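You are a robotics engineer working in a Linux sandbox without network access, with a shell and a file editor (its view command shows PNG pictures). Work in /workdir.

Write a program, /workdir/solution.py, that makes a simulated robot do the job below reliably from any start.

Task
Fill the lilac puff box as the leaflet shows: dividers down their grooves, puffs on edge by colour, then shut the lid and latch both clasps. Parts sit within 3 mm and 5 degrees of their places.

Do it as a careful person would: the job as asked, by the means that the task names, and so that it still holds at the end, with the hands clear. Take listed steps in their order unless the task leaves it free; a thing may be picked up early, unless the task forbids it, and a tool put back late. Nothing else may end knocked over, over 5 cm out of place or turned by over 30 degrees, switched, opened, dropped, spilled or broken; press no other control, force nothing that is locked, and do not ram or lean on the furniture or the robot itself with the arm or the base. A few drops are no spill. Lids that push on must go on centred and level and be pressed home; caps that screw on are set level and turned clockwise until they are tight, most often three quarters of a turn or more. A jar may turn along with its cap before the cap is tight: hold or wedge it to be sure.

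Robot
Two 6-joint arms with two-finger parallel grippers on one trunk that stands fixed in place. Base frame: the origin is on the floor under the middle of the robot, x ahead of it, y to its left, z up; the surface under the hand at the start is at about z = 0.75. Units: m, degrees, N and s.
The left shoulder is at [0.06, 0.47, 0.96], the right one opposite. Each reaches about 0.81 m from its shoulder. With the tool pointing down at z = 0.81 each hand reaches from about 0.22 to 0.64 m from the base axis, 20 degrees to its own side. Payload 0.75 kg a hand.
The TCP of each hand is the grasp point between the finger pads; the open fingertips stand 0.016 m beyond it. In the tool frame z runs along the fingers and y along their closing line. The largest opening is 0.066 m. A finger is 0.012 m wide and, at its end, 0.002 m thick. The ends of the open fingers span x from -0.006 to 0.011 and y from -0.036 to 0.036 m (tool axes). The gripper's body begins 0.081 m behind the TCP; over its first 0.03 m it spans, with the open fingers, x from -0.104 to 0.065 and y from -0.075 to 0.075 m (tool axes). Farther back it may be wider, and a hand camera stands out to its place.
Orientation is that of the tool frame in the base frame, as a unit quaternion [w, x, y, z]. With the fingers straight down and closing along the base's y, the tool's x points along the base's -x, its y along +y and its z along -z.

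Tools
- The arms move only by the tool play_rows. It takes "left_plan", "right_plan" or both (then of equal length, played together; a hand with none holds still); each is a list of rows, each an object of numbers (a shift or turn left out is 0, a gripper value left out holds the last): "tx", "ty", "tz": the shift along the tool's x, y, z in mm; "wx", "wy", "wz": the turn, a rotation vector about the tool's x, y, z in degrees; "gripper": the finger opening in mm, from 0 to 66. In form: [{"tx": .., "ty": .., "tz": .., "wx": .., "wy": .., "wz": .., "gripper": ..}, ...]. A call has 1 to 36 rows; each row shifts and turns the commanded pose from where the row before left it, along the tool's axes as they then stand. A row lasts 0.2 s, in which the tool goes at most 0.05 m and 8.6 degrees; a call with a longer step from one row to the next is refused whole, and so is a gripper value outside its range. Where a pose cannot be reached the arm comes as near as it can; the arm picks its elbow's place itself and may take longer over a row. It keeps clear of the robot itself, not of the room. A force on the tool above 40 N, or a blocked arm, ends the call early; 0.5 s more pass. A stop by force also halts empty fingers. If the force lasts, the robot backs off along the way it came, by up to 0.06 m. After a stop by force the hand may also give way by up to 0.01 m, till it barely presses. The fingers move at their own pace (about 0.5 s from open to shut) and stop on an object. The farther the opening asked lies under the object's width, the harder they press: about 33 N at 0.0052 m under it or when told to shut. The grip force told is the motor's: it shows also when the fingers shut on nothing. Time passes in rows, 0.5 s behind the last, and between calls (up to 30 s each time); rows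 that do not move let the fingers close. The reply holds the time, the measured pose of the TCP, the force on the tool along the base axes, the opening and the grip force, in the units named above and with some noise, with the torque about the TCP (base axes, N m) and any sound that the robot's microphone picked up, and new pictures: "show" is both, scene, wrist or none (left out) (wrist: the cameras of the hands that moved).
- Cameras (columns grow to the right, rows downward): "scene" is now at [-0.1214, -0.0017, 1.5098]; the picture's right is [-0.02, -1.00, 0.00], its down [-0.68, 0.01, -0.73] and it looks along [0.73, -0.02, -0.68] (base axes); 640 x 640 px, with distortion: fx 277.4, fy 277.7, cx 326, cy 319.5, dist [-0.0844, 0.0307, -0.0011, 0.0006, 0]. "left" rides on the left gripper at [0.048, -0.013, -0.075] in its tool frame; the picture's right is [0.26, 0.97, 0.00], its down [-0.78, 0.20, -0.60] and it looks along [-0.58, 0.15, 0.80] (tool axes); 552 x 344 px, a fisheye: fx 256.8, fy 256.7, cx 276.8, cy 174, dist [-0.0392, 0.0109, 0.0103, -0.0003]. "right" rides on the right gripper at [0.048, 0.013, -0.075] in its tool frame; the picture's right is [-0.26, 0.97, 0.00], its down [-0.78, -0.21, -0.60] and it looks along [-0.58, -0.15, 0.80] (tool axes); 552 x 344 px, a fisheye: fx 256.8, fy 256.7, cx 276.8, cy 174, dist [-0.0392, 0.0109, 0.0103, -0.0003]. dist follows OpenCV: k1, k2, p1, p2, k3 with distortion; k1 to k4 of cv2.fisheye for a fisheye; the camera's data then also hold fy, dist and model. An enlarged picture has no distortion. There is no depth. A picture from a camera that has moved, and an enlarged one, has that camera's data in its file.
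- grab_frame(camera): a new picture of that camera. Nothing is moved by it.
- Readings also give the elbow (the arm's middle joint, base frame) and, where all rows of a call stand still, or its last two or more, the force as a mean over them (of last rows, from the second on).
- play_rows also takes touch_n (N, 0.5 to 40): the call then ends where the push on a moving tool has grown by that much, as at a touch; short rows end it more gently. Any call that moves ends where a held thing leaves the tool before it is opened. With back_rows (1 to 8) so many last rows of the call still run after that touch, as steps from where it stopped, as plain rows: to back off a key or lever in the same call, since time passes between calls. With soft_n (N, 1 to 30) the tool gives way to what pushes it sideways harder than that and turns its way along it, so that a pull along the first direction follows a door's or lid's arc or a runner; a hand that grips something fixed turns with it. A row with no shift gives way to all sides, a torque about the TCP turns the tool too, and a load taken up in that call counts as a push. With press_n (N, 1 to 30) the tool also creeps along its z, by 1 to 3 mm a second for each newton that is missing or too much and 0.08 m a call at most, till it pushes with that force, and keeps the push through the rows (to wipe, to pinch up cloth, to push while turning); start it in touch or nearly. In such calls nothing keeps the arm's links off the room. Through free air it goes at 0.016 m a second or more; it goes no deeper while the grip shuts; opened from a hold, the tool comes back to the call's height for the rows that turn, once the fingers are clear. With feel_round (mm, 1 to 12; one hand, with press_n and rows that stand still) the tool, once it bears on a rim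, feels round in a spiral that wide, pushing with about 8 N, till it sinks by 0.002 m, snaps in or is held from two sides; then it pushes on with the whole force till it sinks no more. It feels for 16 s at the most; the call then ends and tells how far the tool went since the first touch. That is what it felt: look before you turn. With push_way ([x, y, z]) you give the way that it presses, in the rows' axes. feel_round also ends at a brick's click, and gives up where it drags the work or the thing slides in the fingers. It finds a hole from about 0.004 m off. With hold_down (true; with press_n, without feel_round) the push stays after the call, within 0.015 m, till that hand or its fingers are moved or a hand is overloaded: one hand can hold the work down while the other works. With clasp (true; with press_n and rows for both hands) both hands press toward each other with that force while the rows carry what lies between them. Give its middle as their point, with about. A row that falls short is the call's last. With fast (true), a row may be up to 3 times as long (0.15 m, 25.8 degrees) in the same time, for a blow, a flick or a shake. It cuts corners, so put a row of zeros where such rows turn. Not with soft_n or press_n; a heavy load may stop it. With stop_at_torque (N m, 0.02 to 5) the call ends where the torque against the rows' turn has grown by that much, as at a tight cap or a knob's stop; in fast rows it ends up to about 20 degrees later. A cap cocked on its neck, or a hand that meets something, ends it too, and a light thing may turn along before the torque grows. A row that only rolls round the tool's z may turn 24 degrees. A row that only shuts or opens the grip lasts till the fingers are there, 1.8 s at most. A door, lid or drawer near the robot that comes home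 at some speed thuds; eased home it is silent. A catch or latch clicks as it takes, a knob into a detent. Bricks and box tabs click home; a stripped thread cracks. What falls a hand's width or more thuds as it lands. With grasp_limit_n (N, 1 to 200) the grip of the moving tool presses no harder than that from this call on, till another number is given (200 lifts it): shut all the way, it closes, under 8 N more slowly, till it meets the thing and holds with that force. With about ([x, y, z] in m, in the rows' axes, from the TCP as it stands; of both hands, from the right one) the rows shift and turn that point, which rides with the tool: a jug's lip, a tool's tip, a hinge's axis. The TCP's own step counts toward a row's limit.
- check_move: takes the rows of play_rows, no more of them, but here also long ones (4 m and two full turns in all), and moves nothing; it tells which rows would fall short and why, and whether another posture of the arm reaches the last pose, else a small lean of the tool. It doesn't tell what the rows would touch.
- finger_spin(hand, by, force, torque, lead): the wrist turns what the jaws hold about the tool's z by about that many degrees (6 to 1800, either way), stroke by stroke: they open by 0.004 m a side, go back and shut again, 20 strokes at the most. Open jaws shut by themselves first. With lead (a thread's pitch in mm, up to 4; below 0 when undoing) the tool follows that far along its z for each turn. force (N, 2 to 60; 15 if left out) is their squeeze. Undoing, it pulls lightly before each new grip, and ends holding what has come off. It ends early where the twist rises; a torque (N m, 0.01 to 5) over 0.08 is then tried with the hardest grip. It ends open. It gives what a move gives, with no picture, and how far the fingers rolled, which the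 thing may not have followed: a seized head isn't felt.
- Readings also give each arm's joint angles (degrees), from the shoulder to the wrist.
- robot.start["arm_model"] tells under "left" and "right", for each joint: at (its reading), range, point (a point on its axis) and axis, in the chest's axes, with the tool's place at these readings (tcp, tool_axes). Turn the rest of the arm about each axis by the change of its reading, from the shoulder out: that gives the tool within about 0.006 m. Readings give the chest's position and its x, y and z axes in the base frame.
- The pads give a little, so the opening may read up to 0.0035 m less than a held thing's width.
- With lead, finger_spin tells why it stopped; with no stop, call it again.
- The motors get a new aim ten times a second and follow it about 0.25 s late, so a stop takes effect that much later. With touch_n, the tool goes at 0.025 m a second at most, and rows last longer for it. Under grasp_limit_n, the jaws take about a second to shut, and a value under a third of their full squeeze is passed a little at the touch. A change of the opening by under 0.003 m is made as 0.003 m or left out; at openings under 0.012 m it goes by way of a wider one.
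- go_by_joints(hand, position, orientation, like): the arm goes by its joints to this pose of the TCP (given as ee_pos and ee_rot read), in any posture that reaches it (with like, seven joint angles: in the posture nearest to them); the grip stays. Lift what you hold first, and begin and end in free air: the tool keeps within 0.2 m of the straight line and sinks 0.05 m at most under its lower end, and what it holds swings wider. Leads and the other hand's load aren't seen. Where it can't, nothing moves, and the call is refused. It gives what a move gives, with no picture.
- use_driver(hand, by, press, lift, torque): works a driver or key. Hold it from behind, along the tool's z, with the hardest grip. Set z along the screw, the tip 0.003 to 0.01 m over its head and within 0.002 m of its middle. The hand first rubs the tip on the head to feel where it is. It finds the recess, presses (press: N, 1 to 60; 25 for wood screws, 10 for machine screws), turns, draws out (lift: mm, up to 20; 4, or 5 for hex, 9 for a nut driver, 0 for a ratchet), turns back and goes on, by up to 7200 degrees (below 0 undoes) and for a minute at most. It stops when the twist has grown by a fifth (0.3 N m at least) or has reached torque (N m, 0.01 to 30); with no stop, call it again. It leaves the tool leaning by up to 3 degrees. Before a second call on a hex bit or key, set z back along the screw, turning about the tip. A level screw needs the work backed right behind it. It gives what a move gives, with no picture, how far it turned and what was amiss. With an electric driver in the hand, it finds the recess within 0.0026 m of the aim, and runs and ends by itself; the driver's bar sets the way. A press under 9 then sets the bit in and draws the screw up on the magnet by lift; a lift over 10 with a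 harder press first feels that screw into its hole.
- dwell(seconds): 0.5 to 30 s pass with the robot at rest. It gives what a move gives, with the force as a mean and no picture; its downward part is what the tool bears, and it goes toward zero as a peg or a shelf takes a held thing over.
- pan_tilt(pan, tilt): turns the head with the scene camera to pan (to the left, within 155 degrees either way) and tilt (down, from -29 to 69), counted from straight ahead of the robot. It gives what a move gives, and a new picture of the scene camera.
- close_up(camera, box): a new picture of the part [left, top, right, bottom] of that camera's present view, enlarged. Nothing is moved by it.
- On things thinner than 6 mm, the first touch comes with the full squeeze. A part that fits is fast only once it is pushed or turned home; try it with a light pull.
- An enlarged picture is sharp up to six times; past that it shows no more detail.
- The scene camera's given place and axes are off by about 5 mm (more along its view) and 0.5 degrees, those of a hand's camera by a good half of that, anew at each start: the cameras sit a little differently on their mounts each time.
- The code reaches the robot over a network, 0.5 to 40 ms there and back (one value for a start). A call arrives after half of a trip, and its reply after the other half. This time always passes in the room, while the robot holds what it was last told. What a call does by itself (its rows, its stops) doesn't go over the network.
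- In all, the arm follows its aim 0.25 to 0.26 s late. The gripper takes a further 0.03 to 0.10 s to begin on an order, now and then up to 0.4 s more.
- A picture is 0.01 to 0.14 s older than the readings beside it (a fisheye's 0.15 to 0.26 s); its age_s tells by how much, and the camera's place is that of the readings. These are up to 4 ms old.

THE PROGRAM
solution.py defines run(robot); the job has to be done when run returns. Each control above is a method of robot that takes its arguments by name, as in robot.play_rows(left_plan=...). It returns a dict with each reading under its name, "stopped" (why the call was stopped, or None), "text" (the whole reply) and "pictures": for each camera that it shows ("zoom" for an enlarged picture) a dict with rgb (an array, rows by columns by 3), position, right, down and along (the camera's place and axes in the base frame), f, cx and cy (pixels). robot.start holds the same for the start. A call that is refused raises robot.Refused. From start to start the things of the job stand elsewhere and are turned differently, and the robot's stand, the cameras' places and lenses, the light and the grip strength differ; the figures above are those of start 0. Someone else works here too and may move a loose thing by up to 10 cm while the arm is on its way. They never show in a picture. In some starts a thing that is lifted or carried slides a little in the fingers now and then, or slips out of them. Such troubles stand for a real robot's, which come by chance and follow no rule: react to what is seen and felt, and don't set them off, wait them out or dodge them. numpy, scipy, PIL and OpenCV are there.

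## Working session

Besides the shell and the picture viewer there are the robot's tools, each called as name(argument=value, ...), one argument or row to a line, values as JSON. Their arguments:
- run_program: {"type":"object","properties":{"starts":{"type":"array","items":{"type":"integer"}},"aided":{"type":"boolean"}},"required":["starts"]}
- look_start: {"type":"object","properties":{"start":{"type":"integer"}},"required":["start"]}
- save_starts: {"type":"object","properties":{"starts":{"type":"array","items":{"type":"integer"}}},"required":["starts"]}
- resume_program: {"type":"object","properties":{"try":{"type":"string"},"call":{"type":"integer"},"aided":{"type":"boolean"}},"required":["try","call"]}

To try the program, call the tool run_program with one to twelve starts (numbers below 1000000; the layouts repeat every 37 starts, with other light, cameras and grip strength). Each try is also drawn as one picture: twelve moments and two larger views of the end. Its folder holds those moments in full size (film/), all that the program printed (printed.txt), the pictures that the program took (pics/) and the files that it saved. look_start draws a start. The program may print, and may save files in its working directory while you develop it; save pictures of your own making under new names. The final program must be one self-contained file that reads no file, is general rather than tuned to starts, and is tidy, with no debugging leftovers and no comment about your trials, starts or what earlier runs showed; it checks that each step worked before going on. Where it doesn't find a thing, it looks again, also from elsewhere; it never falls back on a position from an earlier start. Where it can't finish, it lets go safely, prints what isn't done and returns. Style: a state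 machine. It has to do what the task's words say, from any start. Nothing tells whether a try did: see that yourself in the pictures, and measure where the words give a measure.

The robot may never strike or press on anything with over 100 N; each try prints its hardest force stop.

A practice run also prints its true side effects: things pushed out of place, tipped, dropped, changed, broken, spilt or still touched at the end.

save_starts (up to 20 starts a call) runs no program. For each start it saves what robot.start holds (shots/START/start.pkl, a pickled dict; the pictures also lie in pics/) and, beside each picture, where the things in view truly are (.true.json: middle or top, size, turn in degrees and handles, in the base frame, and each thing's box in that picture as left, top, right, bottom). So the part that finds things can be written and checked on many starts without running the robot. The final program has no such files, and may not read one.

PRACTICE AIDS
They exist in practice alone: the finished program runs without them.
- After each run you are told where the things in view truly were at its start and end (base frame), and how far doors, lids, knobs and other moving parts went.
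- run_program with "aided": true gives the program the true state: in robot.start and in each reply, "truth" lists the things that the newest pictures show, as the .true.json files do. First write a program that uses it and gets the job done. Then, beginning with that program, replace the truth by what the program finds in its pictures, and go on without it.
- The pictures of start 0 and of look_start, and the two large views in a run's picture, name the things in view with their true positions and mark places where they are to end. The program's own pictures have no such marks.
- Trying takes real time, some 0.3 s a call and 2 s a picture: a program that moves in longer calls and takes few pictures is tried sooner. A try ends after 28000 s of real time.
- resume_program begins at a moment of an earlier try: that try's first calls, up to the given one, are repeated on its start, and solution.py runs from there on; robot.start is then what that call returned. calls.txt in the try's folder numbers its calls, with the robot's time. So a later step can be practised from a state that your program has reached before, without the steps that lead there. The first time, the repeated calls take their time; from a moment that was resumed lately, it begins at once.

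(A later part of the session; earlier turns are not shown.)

```bash
cd /workdir && cat src/arm.py
```

```text
# ---------------------------------------------------------------- one arm

STILL = {'tx': 0.0}
RIM_SQUEEZE = 8


class Trouble(Exception):
    """A step did not work out; the text says what was seen."""


class Strayed(Trouble):
    """A part is not where it should be; place is where it was last known, or where it was laid on purpose."""

    def __init__(self, part, place, how, laid=False):
        super().__init__('the %s %s' % (part.name, how))
        self.part, self.place, self.laid, self.searched = part, place, laid, []


def quaternion_pose(position, q):
    return pose(Rot.from_quat([q[1], q[2], q[3], q[0]]).as_matrix(), position)


def row_of(move):
    values = np.r_[1000 * move[:3, 3], np.degrees(to_vec(move)[3:])]
    return dict(zip(('tx', 'ty', 'tz', 'wx', 'wy', 'wz'), map(float, values)))


def nominal_mount(name):
    s = SIDE[name]
    along = unit([-0.5768, 0.1527 * s, 0.8025])
    right = unit([0.2562 * s, 0.9666, 0.0])
    right = unit(right - along * (right @ along))
    return pose(np.column_stack([right, np.cross(along, right), along]), [0.0483, -0.0128 * s, -0.0742])


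def lead(q, sense):
    """How far the command has to lie ahead of joints that move in the given sense, for weight and friction."""
    load = 1.6 * (UPPER_ARM[0] * np.cos(q[1]) + UPPER_ARM[1] * np.sin(q[1])) + FOREARM * np.sin(q[1] + q[2]) - 0.4
    sag = np.array([0, -0.8 - 1.7 * load, -0.5, 0, -0.05, 0])
    return np.radians(sag + sense * np.array([0.25, 0.53 + load, 0.37, 0.11, 0.08, 0.24]))


def with_lead(goal, start):
    return goal + lead(goal, np.clip((goal - start) / np.radians(0.06), -1, 1))


class Arm:
    """Keeps the commanded joints and the calibration of one arm."""

    def __init__(self, robot, name):
        self.robot, self.name = robot, name
        self.mount = nominal_mount(name)
        self.base, self.offset, self.offsets, self.clicks = np.eye(4), np.zeros(6), {}, 0
        self.cast = self.part = self.held = None
        self.by_rim, self.trust = False, 0.0
        self.lens = View(robot.start['pictures'][name])
        self.read(robot.start)
        self.lose_track()

    def lose_track(self):
        self.command = self.q + lead(self.q, 0)
        self.unsure = np.full(6, np.radians(1.0) ** 2)

    def keep_track(self, start, last):
        """Corrects the reckoned command by where the joints have come to rest; last began the move's final leg."""
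        moved = self.q - last
        stuck = np.abs(moved) < np.radians(0.2)
        ahead = np.clip(self.command - self.q, lead(self.q, -1), lead(self.q, 1))
        ahead = np.where(stuck, ahead, lead(self.q, np.sign(moved)))
        self.unsure += np.radians(0.03) ** 2 + (0.004 * np.abs(self.q - start).max()) ** 2
        gain = self.unsure / (self.unsure + np.radians(np.where(stuck, 0.3, 0.17)) ** 2)
        self.command = self.command + gain * (self.q + ahead - self.command)
        self.unsure *= 1 - gain * ~stuck

    def read(self, reply):
        n = self.name
        self.reply = reply
        self.clicks += 'click' in str(reply.get('heard'))
        self.width, self.squeeze = reply[n + '_gripper_width'], reply[n + '_gripper_force']
        self.force = np.array(reply.get(n + '_mean force', reply[n + '_force']), float)
        q = np.radians(np.array(reply[n + '_joint angles'], float)[[0, 1, 3, 4, 5, 6]])
        q[[0, 3, 5]] *= -SIDE[n]
        turned = quaternion_pose((0, 0, 0), reply[n + '_ee_rot'])

        def misfit(q):
            T = forward(n, q)
            elbow = shoulder(n) + rot('z', np.degrees(q[0])) @ rot('y', np.degrees(q[1])) @ [UPPER_ARM[0], 0, UPPER_ARM[1]]
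            return np.r_[T[:3, 3] - reply[n + '_ee_pos'], elbow - reply[n + '_elbow'], 0.05 * to_vec(inv(turned) @ T)[3:]]

        r, J = slopes(misfit, q)
        self.q = q - np.linalg.solve(J.T @ J + 0.06 ** 2 * np.eye(6), J.T @ r)

    @property
    def tool(self):
        """Where the tool truly is, as far as the pictures have shown."""
        return self.tool_at(self.q)

    def tool_at(self, q):
        return self.base @ forward(self.name, q + self.offset)

    def reach(self, T):
        return wrist_reach(self.name, inv(self.base) @ T)

    def strain(self, *poses):
        return max(strain_of(self.name, inv(self.base) @ T) for T in poses)

    def joints_for(self, T):
        q = inverse(self.name, inv(self.base) @ T)
        if self.reach(T) > 0.603 or np.any(q < JOINT_LOW) or np.any(q > JOINT_HIGH):
            raise Trouble('the %s arm cannot reach %s' % (self.name, T[:3, 3].round(3)))
        return q - self.offset

    def rows_to(self, joints, step, spin=6.0):
        """Rows that lead the command through the given joint angles."""
        rows, q0 = [], self.command
        for q1 in joints:
            n = 1
            while True:
                path = [forward(self.name, q0 + (q1 - q0) * k / n) for k in range(n + 1)]
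                moves = np.array([to_vec(inv(a) @ b) for a, b in zip(path, path[1:])])
                excess = max(np.linalg.norm(moves[:, :3], axis=1).max() / step,
                             np.degrees(np.linalg.norm(moves[:, 3:], axis=1).max()) / spin)
                if excess <= 1:
                    break
                n = max(n + 1, int(n * excess))
            rows += [row_of(from_vec(move)) for move in moves]
            q0 = q1
        return rows

    def send(self, rows, **options):
        """Plays rows; a stop or an emptied grip is a trouble."""
        self.read(self.robot.play_rows(**{self.name + '_plan': rows}, **options))
        stopped = self.reply['stopped']
        if stopped:
            self.recover()
        self.check_hold()
        if stopped:
            raise Trouble('the %s arm was stopped: %s' % (self.name, stopped))

    def wait(self, seconds):
        self.read(self.robot.dwell(seconds=seconds))

    def recover(self):
        self.wait(0.5)
        self.lose_track()

    def check_hold(self):
        if self.part and self.width < (WIDE if self.by_rim else self.part.thinnest):
            part, self.part = self.part, None
            raise Strayed(part, self.tool @ self.held, 'has left the fingers')

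    def play(self, path, step, spin):
        """Leads the joints along a path that begins where they are."""
        commands = [with_lead(path[1], path[0]) - path[1] + path[0]] + [with_lead(b, a) for a, b in zip(path, path[1:])]
        rows = self.rows_to(commands, step, spin) + [STILL] * 2
        for k in range(0, len(rows), 36):
            self.send(rows[k:k + 36])
        if np.abs(self.q - path[-1]).max() > np.radians(15):
            raise Trouble('the %s arm has not followed its path' % self.name)
        self.command = commands[-1]
        self.keep_track(path[0], path[-2])

    def travel(self, *poses):
        """A quick move by the joints through free air, with its middle lifted where it would sag."""
        path = [self.q]
        for goal in map(self.joints_for, poses):
            first, middle, last = (self.tool_at(q) @ TIP for q in (path[-1], (path[-1] + goal) / 2, goal))
            sag = min(first[2, 3], last[2, 3]) - middle[2, 3]
            if sag > 0.005:
                with suppress(Trouble):
                    path.append(self.joints_for(shift(z=sag) @ middle @ inv(TIP)))
            path.append(goal)
        self.play(path, 0.04, 8.0)

    def glide(self, *goals, step=0.01):
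        """A slow move in straight lines."""
        path, start = [self.q], self.tool
        for goal in goals:
            way = to_vec(inv(start) @ goal)
            count = int(np.ceil(max(np.linalg.norm(way[:3]) / 0.025, np.linalg.norm(way[3:]) / 0.1, 1e-3)))
            path += [self.joints_for(start @ from_vec(way * k / count)) for k in range(1, count + 1)]
            start = goal
        self.play(path, step, 4.0)

    def rise(self, height):
        """Takes the fingertips straight up to a height over the table, drawing in where the reach ends."""
        goal = shift(z=TABLE + height - (self.tool @ TIP)[2, 3]) @ self.tool
        if goal[2, 3] > self.tool[2, 3] + 0.005:
            while self.reach(goal) > 0.597:
                goal = pose(p=0.002 * unit(shoulder(self.name) - goal[:3, 3])) @ goal
            self.glide(goal, step=0.02)

    def off_by(self, goal):
        """How far the fingertips, or the part that they hold, are from a goal; height counts less."""
        point = self.held if self.part else TIP
        way = ((self.tool @ point)[:3, 3] - (goal @ point)[:3, 3]) * [1, 1, 0.4]
        return float(np.hypot(np.linalg.norm(way), 0.03 * np.linalg.norm(to_vec(inv(self.tool) @ goal)[3:])))

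    def settle(self, goal, within, tries=4):
        """Closes in on a goal, unless something holds the hand back."""
        for _ in range(tries):
            before = self.off_by(goal)
            if before > within:
                self.glide(goal)
            if self.off_by(goal) > max(0.003, 0.8 * before):
                break

    def short_of(self, goal):
        """How far the fingertips have stayed behind a goal, along their own way."""
        return float((inv(self.tool @ TIP) @ goal @ TIP)[2, 3])

    def ease(self, *rows, **options):
        """Takes the strain off the joints, so that they stay at rest through the rows that follow."""
        eased = self.q + lead(self.q, 0)
        self.send(self.rows_to([eased], 0.04, 8.0) + list(rows), **options)
        self.command = eased

    def grip(self, opening, **options):
        self.ease({'gripper': 1000.0 * opening}, **options)

    def take(self, part, place, thickest=None):
        """Shuts the fingers on the faces of a part that stands at a place; tells whether they hold it, and it alone."""
        thickest = thickest or part.thickest
        self.grip(0.0, grasp_limit_n=200)
        if self.width > thickest:
            self.wait(0.5)
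        if part.thinnest <= self.width <= thickest:
            held = inv(self.tool) @ place
            self.part, self.by_rim = part, False
            self.held = pose(rot('y', np.degrees(np.arctan2(held[0, 2], held[2, 2]))), held[:3, 3] * [1, 0, 1])
            if isinstance(part, Puff):
                part.narrow, part.squash, part.covering = 1.0, self.width / (2 * PUFF_SHAPE[2]), None
        return self.part is not None

    def take_by_rim(self, part, place):
        """Shuts the fingers lightly across a part; its held frame then has x along their closing line."""
        self.grip(0.0, grasp_limit_n=RIM_SQUEEZE)
        self.wait(1.5)
        if WIDE < self.width < 0.057:
            held = inv(self.tool) @ place
            axis = unit(held[:3, 1] * [1, 0, 1])
            self.part, self.by_rim = part, True
            self.held = pose(np.column_stack([(0, 1, 0), axis, np.cross((0, 1, 0), axis)]), held[:3, 3] * [1, 0, 1])
            part.narrow = min((self.width + 0.002) / (2 * PUFF_RADIUS), 1.0)
        return self.part is not None

    def release(self, opening):
        self.part = None
        self.grip(opening)

    def picture(self, half=0.95, down=-0.55, right=0.0):
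        """An undistorted picture round a direction of the hand's camera."""
        ends = self.lens.pixels([[right - half, down, 1], [right + half, down, 1]])
        row = np.clip(ends[:, 1].mean(), 8, self.lens.h - 8)
        box = [max(ends[0, 0], 0), row - 6, min(ends[1, 0], self.lens.w), row + 6]
        reply = self.robot.close_up(camera=self.name, box=[int(round(v)) for v in box])
        return View(reply['pictures']['zoom'], self.cast)

    def picture_of(self, T, half):
        x, y, z = (inv(self.tool @ self.mount) @ T)[:3, 3]
        way = np.clip(np.array([y, x]) / max(z, 0.03), -1.2, 1.2)
        aim = np.clip(way, -0.7, 0.7)
        return self.picture(half + np.abs(way - aim).max(), *aim)

    def calibrate(self, view):
        """Finds the camera's place on the hand from the fingertips' outline."""
        def edges(view, T, reach):
            return find_steps(view, -view.grey, T, finger_lines(inv(T)[:3, 3], self.width), reach, 0.08)

        nominal = nominal_mount(self.name)
        fit = Fit(view, edges, lambda x: inv(nominal @ from_vec(x)), np.repeat([0.003, 0.005], 3), 24)
        if fit.share > 0.7:
            self.mount = inv(fit.T)
        return fit.share > 0.7

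    def head_for(self, thing):
        """Takes up the joint errors that were last seen at a thing."""
        self.offset = self.offsets.get(thing.name, self.offset)

    def locate(self, thing, view, wide=False):
        """Fits a thing on the table and this arm's joint errors to a picture; tells whether it fitted.
        The errors turn the hand by some degrees, but hardly shift it: at first sight the base takes up that shift."""
        def base(x):
            return self.base if self.offsets else pose(p=(self.tool - self.tool_at(self.q + x[:6]))[:3, 3] * [1, 1, 0])

        def place(x):
            return inv(base(x) @ forward(self.name, self.q + self.offset + x[:6]) @ self.mount) @ thing.pose @ planar(x[6:])

        doubt = (0.15, 0.5) if thing.name in self.offsets else (0.3, 1.2) if self.offsets else (0.3, 3.0)
        sigma = np.r_[np.radians(np.repeat(doubt, 3)), (0.012, 0.012, 0.04) if wide else (0.003, 0.003, 0.01)]
        starts = [None] + [search(view, thing, place, sigma, 4000)[0] for _ in range(2 * wide)]
        fit = max((Fit(view, thing.edges, place, sigma, np.ceil((0.13 if wide else 0.08) * view.f[0]), start) for start in starts),
                  key=lambda fit: fit.share * min(fit.count, 40))
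        if fit.share < (0.45 if wide else 0.38) or fit.count < (40 if wide else 20):
            return False
        if self.cast is None:
            self.cast = view.white
        self.base = base(fit.x)
        self.offset = self.offsets[thing.name] = self.offset + fit.x[:6]
        thing.pose, thing.seen = thing.pose @ planar(fit.x[6:]), True
        if isinstance(thing, Box):
            view.box = fit.T
        return True

    def inspect(self, view):
        """Fits the pose of the held part to a picture; trust is then 1, or else the share of it that showed as expected."""
        part, self.trust = self.part, 0.0
        pads = pose(p=inv(self.held)[:3, 3] * [1, 0, 1]) @ shift(z=-0.009)
        for scale, share in ((1, 0.6), (3.5, 0.66)):
            fit = Fit(view, part.edges, lambda x: inv(self.mount) @ self.held @ pads @ form(part, x) @ inv(pads),
                      part.play * scale, np.ceil(0.04 * scale * view.f[0]))
            self.trust = self.trust or fit.share * min(fit.count / 16, 1)
            if fit.share >= share and fit.count >= 15:
                self.held = self.held @ pads @ from_vec(fit.x) @ inv(pads)
                part.play, self.trust = part.later_play, 1.0
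                break

    def spot(self, part, guesses, view, sigma, wide=None):
        """The pose of a part that fits a picture best, sought near some guesses, or as wide round them; or None."""
        seen = inv(self.tool @ self.mount)
        if wide is not None:
            guesses = roam(view, seen, part, guesses, wide)
        best, most = None, 0.45
        for guess in guesses:
            fit = Fit(view, part.edges, lambda x: seen @ guess @ form(part, x), sigma,
                      np.ceil(2.5 * sigma[:3].max() / max((seen @ guess)[2, 3], 0.05) * view.f[0] + 3))
            if fit.share > most and fit.count >= 15:
                best, most = guess @ from_vec(fit.x), fit.share
        return best
```

```bash
cd /workdir && cat src/things.py
```

```text
# ---------------------------------------------------------------- the things, in their own frames

TABLE = 0.75
GROOVES = [0.088, 0.044, 0.0, -0.044, -0.088]
SEAT_HEIGHT = 0.031
RIM_HEIGHT = 0.058
CLASPS = [0.075, -0.075]
PUFF_RADIUS = 0.027
PUFF_TINTS = {'brown': (0.40, -0.21), 'purple': (0.28, 0.64), 'pink': (0.73, 0.23),
              'yellow': (0.20, -1.27), 'green': (-0.60, -0.44), 'blue': (-0.50, 0.30)}
RIBBON_WIDTH = 26
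FACET = 22.5
LEAFLET_ORDER = ['brown', 'purple', 'pink', 'yellow', 'green', 'blue']
PLACES = [(colour, 0.11 - 0.044 * k + side) for k, colour in enumerate(LEAFLET_ORDER) for side in (0.0088, -0.0088)]
HINGE = shift(0.053, 0, 0.0582)
WIDE = 0.03


def edge_points(a, b, inward, spacing):
    side = line_points(a, b, spacing)
    return np.hstack([side, np.tile(inward, (len(side), 1))])


def frame_lines(half_x, half_y, z, gap, spacing):
    """The four straight sides of a level rectangle, with inward directions."""
    sides = [((s * half_x, gap - half_y, z), (s * half_x, half_y - gap, z), (-s, 0, 0)) for s in (-1, 1)]
    sides += [((gap - half_x, s * half_y, z), (half_x - gap, s * half_y, z), (0, -s, 0)) for s in (-1, 1)]
    return np.vstack([edge_points(*side, spacing) for side in sides])


def moved_lines(T, lines):
    return np.hstack([apply(T, lines[:, :3])] + [lines[:, k:k + 3] @ T[:3, :3].T for k in range(3, lines.shape[1], 3)])


def lid_pose(angle):
    return HINGE @ turn('y', angle) @ inv(HINGE)


def stepped_outline(eye, steps):
    """The outline of a stack of slabs; steps are (half x, half y, z) of their edges."""
    lines = []
    for axis, s in ((0, -1), (0, 1), (1, -1), (1, 1)):
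        step = max(steps, key=lambda e: (e[axis] - s * eye[axis]) / (eye[2] - e[2]))
        a, b, inward = np.array(step, float), np.array(step, float), np.zeros(3)
        a[axis] = b[axis] = s * step[axis]
        b[1 - axis] -= 0.004
        a[1 - axis] = -b[1 - axis]
        inward[axis] = -s
        lines.append(edge_points(a, b, inward, 0.006))
    return np.vstack(lines)


def hull_lines(eye, corners, spacing):
    """The outline of a convex body as the eye sees it, with inward directions."""
    rays = unit(corners - eye)
    axes = np.linalg.svd(rays.mean(0)[None])[2]
    seen = rays @ axes[1:].T / np.maximum(rays @ unit(rays.mean(0)), 0.05)[:, None]
    hull = corners[cv2.convexHull(seen.astype(np.float32), returnPoints=False)[:, 0]]
    lines = np.vstack([line_points(a, b, spacing) for a, b in zip(hull, np.roll(hull, -1, 0))])
    return np.hstack([lines, unit(corners.mean(0) - lines[:, :3])])


def corners_of(xs, ys, zs):
    return np.array([(x, y, z) for x in xs for y in ys for z in zs], float)


def band_lines(eye, centre, count=48):
    """The part of a puff's dark band that faces the eye; the puff's axis is y."""
    a = np.linspace(0, 2 * np.pi, count, endpoint=False)
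    out = np.column_stack([np.cos(a), 0 * a, np.sin(a)])
    points = centre + PUFF_RADIUS * out
    lines = np.hstack([points, np.column_stack([-np.sin(a), 0 * a, np.cos(a)])])
    return lines[np.sum(unit(eye - points) * out, 1) > 0.4]


PUFF_SHAPE = (0.0222, 0.0045, 0.008)


def puff_outline(eye, count=56):
    """Points, directions and inward normals of a puff's outline as the eye sees it."""
    flat, round_, half = PUFF_SHAPE
    sight = unit(-eye)
    u = unit(np.cross(sight, [1e-3, 1, 0]))
    a = np.linspace(0, 2 * np.pi, 720, endpoint=False)[:, None]
    across = np.cos(a) * u + np.sin(a) * np.cross(sight, u)
    n = across
    for _ in range(4):
        stretched = n * [round_, half, round_]
        points = flat * unit(n * [1, 0, 1] + 1e-9) + unit(stretched) * [round_, half, round_]
        size = np.sum(points * across, 1) / (np.linalg.norm(eye) + points @ sight)
        n = unit(across - size[:, None] * sight)
    seen = (points - eye) / ((points - eye) @ sight)[:, None]
    run = np.r_[0, np.cumsum(np.linalg.norm(np.diff(seen, axis=0), axis=1))]
    run = run / run[-1] + 1.5 * a[:, 0] / (2 * np.pi)
    at = np.linspace(0, run[-1], count, endpoint=False)
    points, n = (np.column_stack([np.interp(at, run, c) for c in v.T]) for v in (points, n))
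    return np.hstack([points, unit(np.cross(n, points - eye)), -n])


def in_sight(points, eye):
    """Which points, in the box's frame, are not hidden behind a wall or a divider."""
    inside = np.all(np.abs(points) < (0.049, 0.133, RIM_HEIGHT), 1)
    passing = points + (eye - points) * (RIM_HEIGHT - points[:, 2:]) / (eye[2] - points[:, 2:])
    middle = (np.floor(points[:, 1] / 0.044) + 0.5) * 0.044
    return ~inside | (np.abs(passing[:, 0]) < 0.0462) & (np.abs(passing[:, 1] - middle) < 0.0205)


class Divider:
    """A plate that the hand's camera sees almost edge on: its first picture, taken at a known depth, tells how
    it lies between the pads, and later ones how it has slid in their plane."""
    name = 'divider'
    thinnest, thickest, narrow, squash = 0.0005, 0.004, 1.0, 0.95
    play = np.r_[0.002, 0.0005, 0.00002, np.radians([0.7, 0.7, 0.5]), 0.15]
    later_play = np.r_[0.002, 0.00002, 0.002, np.radians([0.02, 2, 0.02]), 0.1]
    half = np.array([0.0465, 0.00115, 0.027])

    def edges(self, view, T, reach):
        eye, (x, y, z) = inv(T)[:3, 3], self.half
        s = np.sign(eye[1])
        sides = [((0.005 - x, d, z), (x - 0.005, d, z), 0.003) for d in (-y, y)]
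        sides += [((0.002 - x, s * y, -z), (x - 0.002, s * y, -z), 0.003)]
        for end in (-x, x):
            sides.append(((end, s * y, 0.002 - z), (end, s * y, z - 0.005), 0.002))
            if eye[0] / end > 1.1:
                sides.append(((end, -s * y, 0.002 - z), (end, -s * y, z - 0.005), 0.002))
                sides.append(((end, -y / 3, -z), (end, y / 3, -z), 0.0002))
        lines = np.vstack([line_points(*side) for side in sides])
        return find_steps(view, np.dstack([3 * view.tint, view.shade]), T, lines, reach, 0.04)


class Puff:
    """A foam disc whose axis is y; a grip makes it thinner, or narrower along its x."""
    thinnest, thickest, narrow, squash = 0.005, 0.018, 1.0, 0.97
    play = later_play = np.r_[0.002, 0.0007, 0.002, np.radians([1.5, 0.01, 1.5]), 0.1]
    stances = [turn('z', yaw) @ turn('x', lean) for lean, step in ((0, 30), (30, 45), (60, 72), (90, 360))
               for yaw in range(0, 360 if lean else 180, step)]

    def __init__(self, colour):
        self.colour, self.name, self.covering = colour, colour + ' puff', None

    def uncovered(self, rows, eye):
        """Leaves out the points that the covering fingers hide."""
        if self.covering is None:
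            return rows
        held, opening = self.covering
        return rows[~behind_fingers(apply(held, rows[:, :3]), apply(held, eye), opening)]

    def likeness(self, view):
        if self.colour not in view.likenesses:
            want = np.float32(PUFF_TINTS[self.colour])
            size = np.linalg.norm(want)
            along, across = view.hue @ want / size, view.hue @ (want[::-1] * np.float32([1, -1])) / size
            view.likenesses[self.colour] = (np.minimum(along, size) - np.minimum(np.abs(across), 0.5)) / size
        return view.likenesses[self.colour]

    def colouring(self, view):
        return np.clip(self.likeness(view), 0, 1)

    def patch(self, eye):
        return patch_of(self.uncovered(puff_outline(eye), eye), 0.0015)

    def edges(self, view, T, reach):
        eye = np.linalg.inv(T)[:3, 3]
        rows = find_steps(view, self.likeness(view), T, puff_outline(eye), reach, 0.05)
        band = band_lines(eye, np.zeros(3), 72)
        if len(band):
            rows = np.vstack([rows, find_ridges(view, view.darkness, T, band, 0.002, reach, 0.08)])
        if view.box is not None:
            rows = rows[in_sight(apply(inv(view.box) @ T, rows[:, :3]), inv(view.box)[:3, 3])]
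        return self.uncovered(rows, eye)

    def blank(self, view, T):
        """Leaves a known puff of this colour out of all later fits to a picture."""
        if T[2, 3] > 0.04:
            outline = view.pixels(apply(T, 1.03 * puff_outline(inv(T)[:3, 3])[:, :3]))
            cv2.fillConvexPoly(self.likeness(view), np.rint(outline).astype(np.int32), float('nan'))

    def patches(self, view, camera):
        """Frames at a height near the table where patches of this colour and about this size show."""
        coloured = cv2.morphologyEx((self.colouring(view) > 0.62).astype(np.uint8), cv2.MORPH_OPEN, np.ones((3, 3), np.uint8))
        coloured = cv2.morphologyEx(coloured, cv2.MORPH_CLOSE, np.ones((9, 9), np.uint8))
        stats, middles = (a[1:] for a in cv2.connectedComponentsWithStats(coloured)[2:])
        rays = view.rays(middles) @ camera[:3, :3].T
        depths = (TABLE + 0.04 - camera[2, 3]) / np.minimum(rays[:, 2], -1e-3)
        areas = stats[:, cv2.CC_STAT_AREA] * (depths / view.f[0]) ** 2
        return [pose(p=camera[:3, 3] + d * ray) for d, ray, area in zip(depths, rays, areas) if 0.0002 < area < 0.008 and d < 1.3]

    @staticmethod
    def height(P):
        """How far the middle of a puff at P is above its lowest point."""
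        return PUFF_SHAPE[2] + (PUFF_RADIUS - PUFF_SHAPE[2]) * np.hypot(P[0, 1], P[1, 1])

    @staticmethod
    def gap(points):
        flat, round_, half = PUFF_SHAPE
        section = np.stack([np.hypot(points[..., 0], points[..., 2]), points[..., 1]], -1)
        return gap_to_block(section, (flat, half - round_)) - round_

    @staticmethod
    def by_faces(P, u):
        """Ways to take a puff at P, each picked by seven numbers u between -1 and 1: the openings, the tool's
        poses on the way in and at the end, and how poorly they hold."""
        across, opening = np.sign(u[0]) * P[:3, 1], 0.023 + 0.005 * u[4]
        along = downward(across, 45 * u[1])
        tips = P[:3, 3] - (0.017 + 0.003 * u[2]) * along + 0.35 * (opening - 0.016) * u[3] * across
        return opening, tool_poses(across, along, tips), tool_poses(across, along, tips), u[2] ** 2

    @staticmethod
    def by_rim(P, u):
        """Likewise across its rim; on the way in, a finger may roll it away from a wall."""
        across = np.cos(np.pi * u[0]) * P[:3, 0] + np.sin(np.pi * u[0]) * P[:3, 2]
        along, aside = downward(across, 45 * u[1]), 0.014 * u[3] ** 3 * across
        tips = P[:3, 3] + (0.002 + 0.004 * u[2]) * along + aside + 0.003 * u[6] * np.cross(across, along)
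        entry = tips - (0.016 * along + 0.5 * (1 + u[5]) * aside) * (1 - (along @ P[:3, 1:2]) ** 2)
        poor = 4 + 2 * (u[2] - 0.5) ** 2 + 3 * u[3] ** 6 + u[6] ** 2
        return 0.061 + 0.005 * u[4], tool_poses(across, along, entry), tool_poses(across, along, tips), poor

    def ribbon(self, view, T):
        """The angle about the axis at which the ribbon breaks the dark band, or None."""
        eye = inv(T)[:3, 3]
        angles = np.degrees(np.arctan2(eye[0], eye[2])) + np.arange(-52, 45, 0.5)
        a, y = np.radians(angles), np.array([[-0.55], [-0.4], [0.4], [0.55], [-0.1], [0.0], [0.1]])
        r = PUFF_SHAPE[0] + PUFF_SHAPE[1] * np.sqrt(1 - y * y)
        rim = np.dstack([r * np.sin(a), PUFF_SHAPE[2] * self.squash * y + 0 * a, r * np.cos(a)])
        strip = -sample(view.darkness, view.pixels(apply(T, rim)))
        plain = np.nan_to_num(0.5 - np.clip((strip[:4].mean(0) - strip[4:].mean(0)) / 0.45, 0, 1))
        scores = np.convolve(plain, np.ones(2 * RIBBON_WIDTH + 1))
        return angles[0] + (scores.argmax() - RIBBON_WIDTH) / 2 if scores.max() > 3 else None


def downward(across, tilts):
    """Directions square to the given ones, tilted away from the steepest."""
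    level = unit(np.cross(across, [1e-4, 0, 1]))
    return np.cos(np.radians(tilts)) * np.cross(across, level) + np.sin(np.radians(tilts)) * level


def tool_poses(across, along, tips):
    T = np.tile(np.eye(4), (len(tips), 1, 1))
    T[:, :3] = np.stack([np.cross(across, along), across, along, tips], -1)
    return T @ inv(TIP)


def patch_of(outline, margin):
    """Points just inside and just outside an outline, with their signs."""
    points = [outline[::3, :3] + d * margin * outline[::3, 6:9] for d in (1, 3, -1, -3)]
    return np.vstack(points), np.repeat([1, 1, -1, -1], len(points[0])) / (2 * len(points[0]))


def behind_fingers(points, eye, opening):
    """Which points, in a tool's frame, its fingers hide from an eye."""
    p = points[:, None] + np.linspace(0, 0.04, 21)[:, None] * unit(eye - points)[:, None]
    x, out, h = p[..., 0], np.abs(p[..., 1]) - opening / 2, TIP[2, 3] - p[..., 2]
    return np.any((h > -0.002) & (out > -0.0015) & (out < 0.459 * h + 0.004) & (x > -0.003 - 0.354 * h) & (x < 0.011 + 0.189 * h), 1)


def finger_lines(eye, opening):
    """The outline of both fingertips in the tool frame, with inward directions."""
    lines = []
    for s in (-1, 1):
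        y = s * (opening / 2 - 0.00013)
        near, far = np.array([0.0088, y + s * 0.0017, 0.0164]), np.array([-0.0012, y, 0.0164])
        pieces = [(near, near + 0.026 * np.array([0.189, s * 0.459, -1]), (-1, 0, 0))]
        if s * (y - eye[1]) > 0.004:
            pieces += [(far, far + 0.026 * np.array([-0.354, s * 0.097, -1]), (0, s, 0)),
                       (far + [0.001, 0, 0], far + [0.009, 0, 0], (0, s, 0))]
        lines += [edge_points(a, b, inward, np.linalg.norm(b - a) / 12)[1:] for a, b, inward in pieces]
    return np.vstack(lines)


class Box:
    name = 'box'
    turns = range(-75, 76, 15)

    def __init__(self):
        self.pose, self.home, self.seen = None, None, False
        self.lid, self.dividers, self.puffs, self.latched = 180.0, set(), {}, set()
        rim, lid_rim = frame_lines(0.0489, 0.13315, 0.0565, 0.007, 0.004), frame_lines(0.0489, 0.1332, 0.06015, 0.007, 0.007)
        self.rim, self.lid_rim = (lines[self.plain(lines)] for lines in (rim, lid_rim))
        self.ribs = np.vstack([line_points((x, y + d, 0.005), (x, y + d, 0.045), 0.007)
                               for x in (-0.0446, 0.0446) for y in GROOVES for d in (-0.003, 0.003)])

    @staticmethod
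    def plain(lines):
        """Which points of a rim are clear of the catches and the hinges."""
        x, y = lines[:, 0], np.abs(lines[:, 1])
        catch = (x < -0.048) & (np.abs(y - 0.075) < 0.016)
        hinge = (x > 0.048) & ((y < 0.012) | (np.abs(y - 0.096) < 0.012))
        return ~catch & ~hinge

    def colouring(self, view):
        return np.clip(view.lilac / 0.09, 0, 1) * (np.abs(view.tint[..., 0] - 0.05) < 0.15)

    def patch(self, eye):
        body = stepped_outline(eye, [(0.05, 0.134, 0.0), (0.05, 0.134, 0.058)])
        if self.lid > 150:
            lid = stepped_outline(eye - [0.106, 0, 0], [(0.05, 0.134, 0.047), (0.05, 0.134, 0.058)])
            body = np.vstack([body[body[:, 6] >= 0], moved_lines(shift(0.106), lid[lid[:, 6] <= 0])])
        return patch_of(body, 0.006)

    def edges(self, view, T, reach):
        return (self.open_edges if self.lid else self.shut_edges)(view, T, reach)

    def gap(self, points, at):
        """Signed distances from the open box; for a part at a point within it, all but that hollow counts as solid."""
        over = points[..., 2] - RIM_HEIGHT
        if abs(at[1]) < 0.1327 and abs(at[0]) < 0.049:
            walls = [-0.1327, 0.1327] + [GROOVES[k] for k in self.dividers]
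            low, high = max(y for y in walls if y <= at[1]), min(y for y in walls if y > at[1])
            hollow = gap_to_block(points - (0, (low + high) / 2, 1.004), (0.0472, (high - low) / 2 - 0.00115, 1))
            ribs = [gap_to_block(np.abs(points - (0, y, 0)) - (0.045, 0, 0), (0.002, 0.004, 0.05)) for y in GROOVES]
            return np.min([np.maximum(over, -hollow)] + ribs, 0)
        if abs(at[1]) < 0.1327 and abs(at[0] - 0.106) < 0.049:
            return np.maximum(over, -gap_to_block(points - (0.106, 0, 1.048), (0.0472, 0.1315, 1)))
        return gap_to_block(points - (0.053, 0, 0), (0.1036, 0.135, RIM_HEIGHT))

    def floor(self, point):
        """The height of the lowest surface under a point of the base frame."""
        return 0.004 * np.all(np.abs(apply(inv(self.pose), point)[:2]) < (0.049, 0.133))

    def divider_offset(self, view, camera, k):
        """How far from its seat a divider's top edge shows to a camera that stands beside it, or None."""
        T = inv(camera) @ self.pose
        eye = inv(T)[:3, 3]
        y = GROOVES[k] + np.sign(GROOVES[k] - eye[1]) * Divider.half[1]
        top = edge_points((-0.04, y, RIM_HEIGHT), (0.04, y, RIM_HEIGHT), (0, eye[1] - y, 0), 0.003)
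        reach = np.ceil(0.0045 * view.f[0] / np.linalg.norm(top[:, :3].mean(0) - eye))
        found = best_peaks(find_steps(view, -view.lilac, T, top, reach, 0.02))
        rays = view.rays(found[found[:, 7] > 0, 3:5]) @ T[:3, :3]
        offsets = eye[1] + rays[:, 1] * (RIM_HEIGHT - eye[2]) / rays[:, 2] - y
        return float(np.percentile(np.abs(offsets), 60)) if len(offsets) >= 8 else None

    def clasp_front(self, view, camera, y):
        """How far out from the box's middle a yellow clasp stands, or None if none shows."""
        C = inv(self.pose) @ camera
        rays = view.rays(np.argwhere((view.hue[..., 1] < -0.5) & (view.grey > 0.2))[:, ::-1]) @ C[:3, :3].T
        points = C[:3, 3] + rays * (0.046 - C[2, 3]) / rays[:, 2:]
        out = -points[(np.abs(points[:, 1] - y) < 0.009) & (np.abs(points[:, 0] + 0.075) < 0.025), 0]
        return float(np.percentile(out, 99)) if len(out) > 100 else None

    def shut_edges(self, view, T, reach):
        corners = np.vstack([corners_of((-x, x), (-y, y), (z,)) for x, y, z in (
            (0.0506, 0.131, 0), (0.048, 0.1338, 0), (0.0502, 0.1325, 0.0715), (0.0475, 0.1353, 0.0715))])
        bead = edge_points((-0.0472, -0.12, 0.0694), (-0.0472, 0.12, 0.0694), (-1, 0, 0), 0.005)
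        plain = np.where(view.hue[..., 1] < -0.5, np.float32('nan'), view.shade)
        return np.vstack([find_steps(view, view.plastic, T, hull_lines(inv(T)[:3, 3], corners, 0.005), reach, 0.02),
                          find_steps(view, plain, T, bead, reach, 0.04), *self.divider_tops(view, T, reach)])

    def divider_tops(self, view, T, reach):
        tops = [line_points((-0.036, GROOVES[k], RIM_HEIGHT), (0.036, GROOVES[k], RIM_HEIGHT), 0.012) for k in self.dividers]
        return [find_ridges(view, view.shade, T, np.vstack(tops), 0.0023, reach, 0.06)] if tops else []

    def open_edges(self, view, T, reach):
        eye = inv(T)[:3, 3]
        outside = np.sum((eye - self.rim[:, :3]) * -self.rim[:, 6:9], 1)
        grazing = np.abs(outside) < 0.25 * (eye[2] - 0.0565)
        lines = np.vstack([self.rim[~grazing], moved_lines(lid_pose(self.lid), self.lid_rim)])
        found = [find_ridges(view, view.plastic, T, lines, 0.0035, reach, 0.015)]
        if grazing.any():
            clean = self.rim[grazing]
            clean[:, 6:9] *= np.where(outside[grazing] > 0, -1, 1)[:, None]
            clean[:, :3] -= 0.00183 * clean[:, 6:9]
            found.append(find_steps(view, view.plastic, T, clean, reach, 0.012))
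        sight = np.abs(eye - self.ribs[:, :3])
        ribs = self.ribs[(sight[:, 1] < 0.7 * sight[:, 0]) & (sight[:, 0] > 0.3 * sight[:, 2])]
        if len(ribs) and view.f[0] / np.linalg.norm(eye) > 1200:
            found.append(find_ridges(view, view.plastic, T, ribs, 0.0018, reach, 0.012))
        return np.vstack(found + self.divider_tops(view, T, reach))


class Stand:
    """A stepped wooden plate with slots."""
    turns = range(-75, 91, 15)

    def __init__(self):
        self.pose, self.seen, self.full = None, False, set(range(len(self.slots)))

    def colouring(self, view):
        strength = np.linalg.norm(view.tint, axis=2)
        return np.clip(np.maximum(view.wood / 0.25, strength / 0.2 - 1.5), 0, 1)

    def patch(self, eye):
        return patch_of(stepped_outline(eye, self.steps), 0.005)

    def gap(self, points, at):
        return np.min([gap_to_block(points, step) for step in self.steps[1:]], 0)

    def edges(self, view, T, reach):
        plate = find_steps(view, view.wood, T, stepped_outline(inv(T)[:3, 3], self.steps), reach, 0.05)
        return np.vstack([plate, self.contents(view, T, reach)]) if self.full else plate


class Rack(Stand):
    name = 'rack'
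    steps = [(0.0695, 0.1093, 0.0), (0.0695, 0.1093, 0.008), (0.0595, 0.098, 0.02)]
    slots = [np.array([0.0, y, 0.035]) for y in (0.076, 0.038, 0.0, -0.038, -0.076)]

    def contents(self, view, T, reach):
        tops = [line_points(self.slots[k] + [-0.042, 0, 0.027], self.slots[k] + [0.042, 0, 0.027], 0.006)
                for k in self.full]
        return find_ridges(view, view.shade, T, np.vstack(tops), 0.002, reach, 0.06)


class Tray(Stand):
    name = 'tray'
    steps = [(0.1215, 0.1092, 0.0), (0.1215, 0.1092, 0.008), (0.1115, 0.099, 0.02)]
    slots = [np.array([x, y, 0.035]) for x in (-0.08, 0.0, 0.08) for y in (0.078, 0.026, -0.026, -0.078)]
    colours = None

    def contents(self, view, T, reach):
        bands = np.vstack([band_lines(inv(T)[:3, 3], self.slots[k], 36) for k in self.full])
        return find_ridges(view, -view.shade, T, bands[bands[:, 2] > 0.025], 0.003, reach, 0.08)

    def sort_colours(self, view, camera):
        """Tells each slot's colour from a picture of the full tray, two puffs to a colour."""
        T = inv(camera) @ self.pose
        tints = []
        for slot in self.slots:
            band = band_lines(inv(T)[:3, 3], slot)[:, :3]
            rim = band[band[:, 2] > 0.035]
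            uv = view.pixels(apply(T, np.vstack([rim + [0, d, 0] for d in (-0.004, 0.004)])))
            seen = sample(view.tint, uv[None])[0]
            seen = seen[np.isfinite(seen[:, 0])]
            tints.append(np.median(seen, 0) if len(seen) > 3 else (np.nan, np.nan))
        wanted = np.array([PUFF_TINTS[colour] for colour, _ in PLACES])
        cost = np.nan_to_num(np.linalg.norm(np.array(tints)[:, None] - wanted, axis=2), nan=0.5)
        self.colours = [PLACES[k][0] for k in linear_sum_assignment(cost)[1]]


def planar(x):
    return flat_pose(x[0], x[1], 0, np.degrees(x[2]))


def find_on_table(view, thing, others):
    """The thing's pose on the table, away from others, from a picture of the head camera; or None.
    Once a hand's camera has seen the thing, it is sought only round that place."""
    xs, ys = np.arange(0.1, 0.8, 0.01), np.arange(-0.7, 0.7, 0.01)
    grid = np.dstack(np.meshgrid(xs, ys, indexing='ij') + (np.full((len(xs), len(ys)), TABLE + 0.02),))
    amount = cv2.GaussianBlur(np.nan_to_num(sample(thing.colouring(view), view.project(grid))), (0, 0), 5)
    for other in others:
        amount[np.linalg.norm(grid - other.pose[:3, 3], axis=2) < 0.2] = 0
    if thing.seen:
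        amount[np.linalg.norm(grid - thing.pose[:3, 3], axis=2) > 0.18] = 0
    trials = []
    for _ in range(1 if thing.seen else 3):
        centre = grid[np.unravel_index(amount.argmax(), amount.shape)]
        amount[np.linalg.norm(grid - centre, axis=2) < 0.17] = 0
        for yaw in thing.turns:
            seed = flat_pose(centre[0], centre[1], TABLE, yaw)
            x, score = search(view, thing, lambda x: inv(view.T) @ seed @ planar(x), np.array([0.04, 0.03, 0.1]), 500)
            if score > 0.45 and all(apart(seed @ planar(x), other.pose) > 0.15 for other in others):
                trials.append((score, seed @ planar(x)))
    best, most = None, 0.2
    for _, seed in sorted(trials, key=lambda t: -t[0])[:5]:
        fit = Fit(view, thing.edges, lambda x: inv(view.T) @ seed @ planar(x) @ shift(z=x[3]),
                  np.array([0.01, 0.01, 0.05, 0.002]), 8)
        if fit.share > most and fit.count >= 20:
            best, most = seed @ planar(fit.x), fit.share
    return best
```

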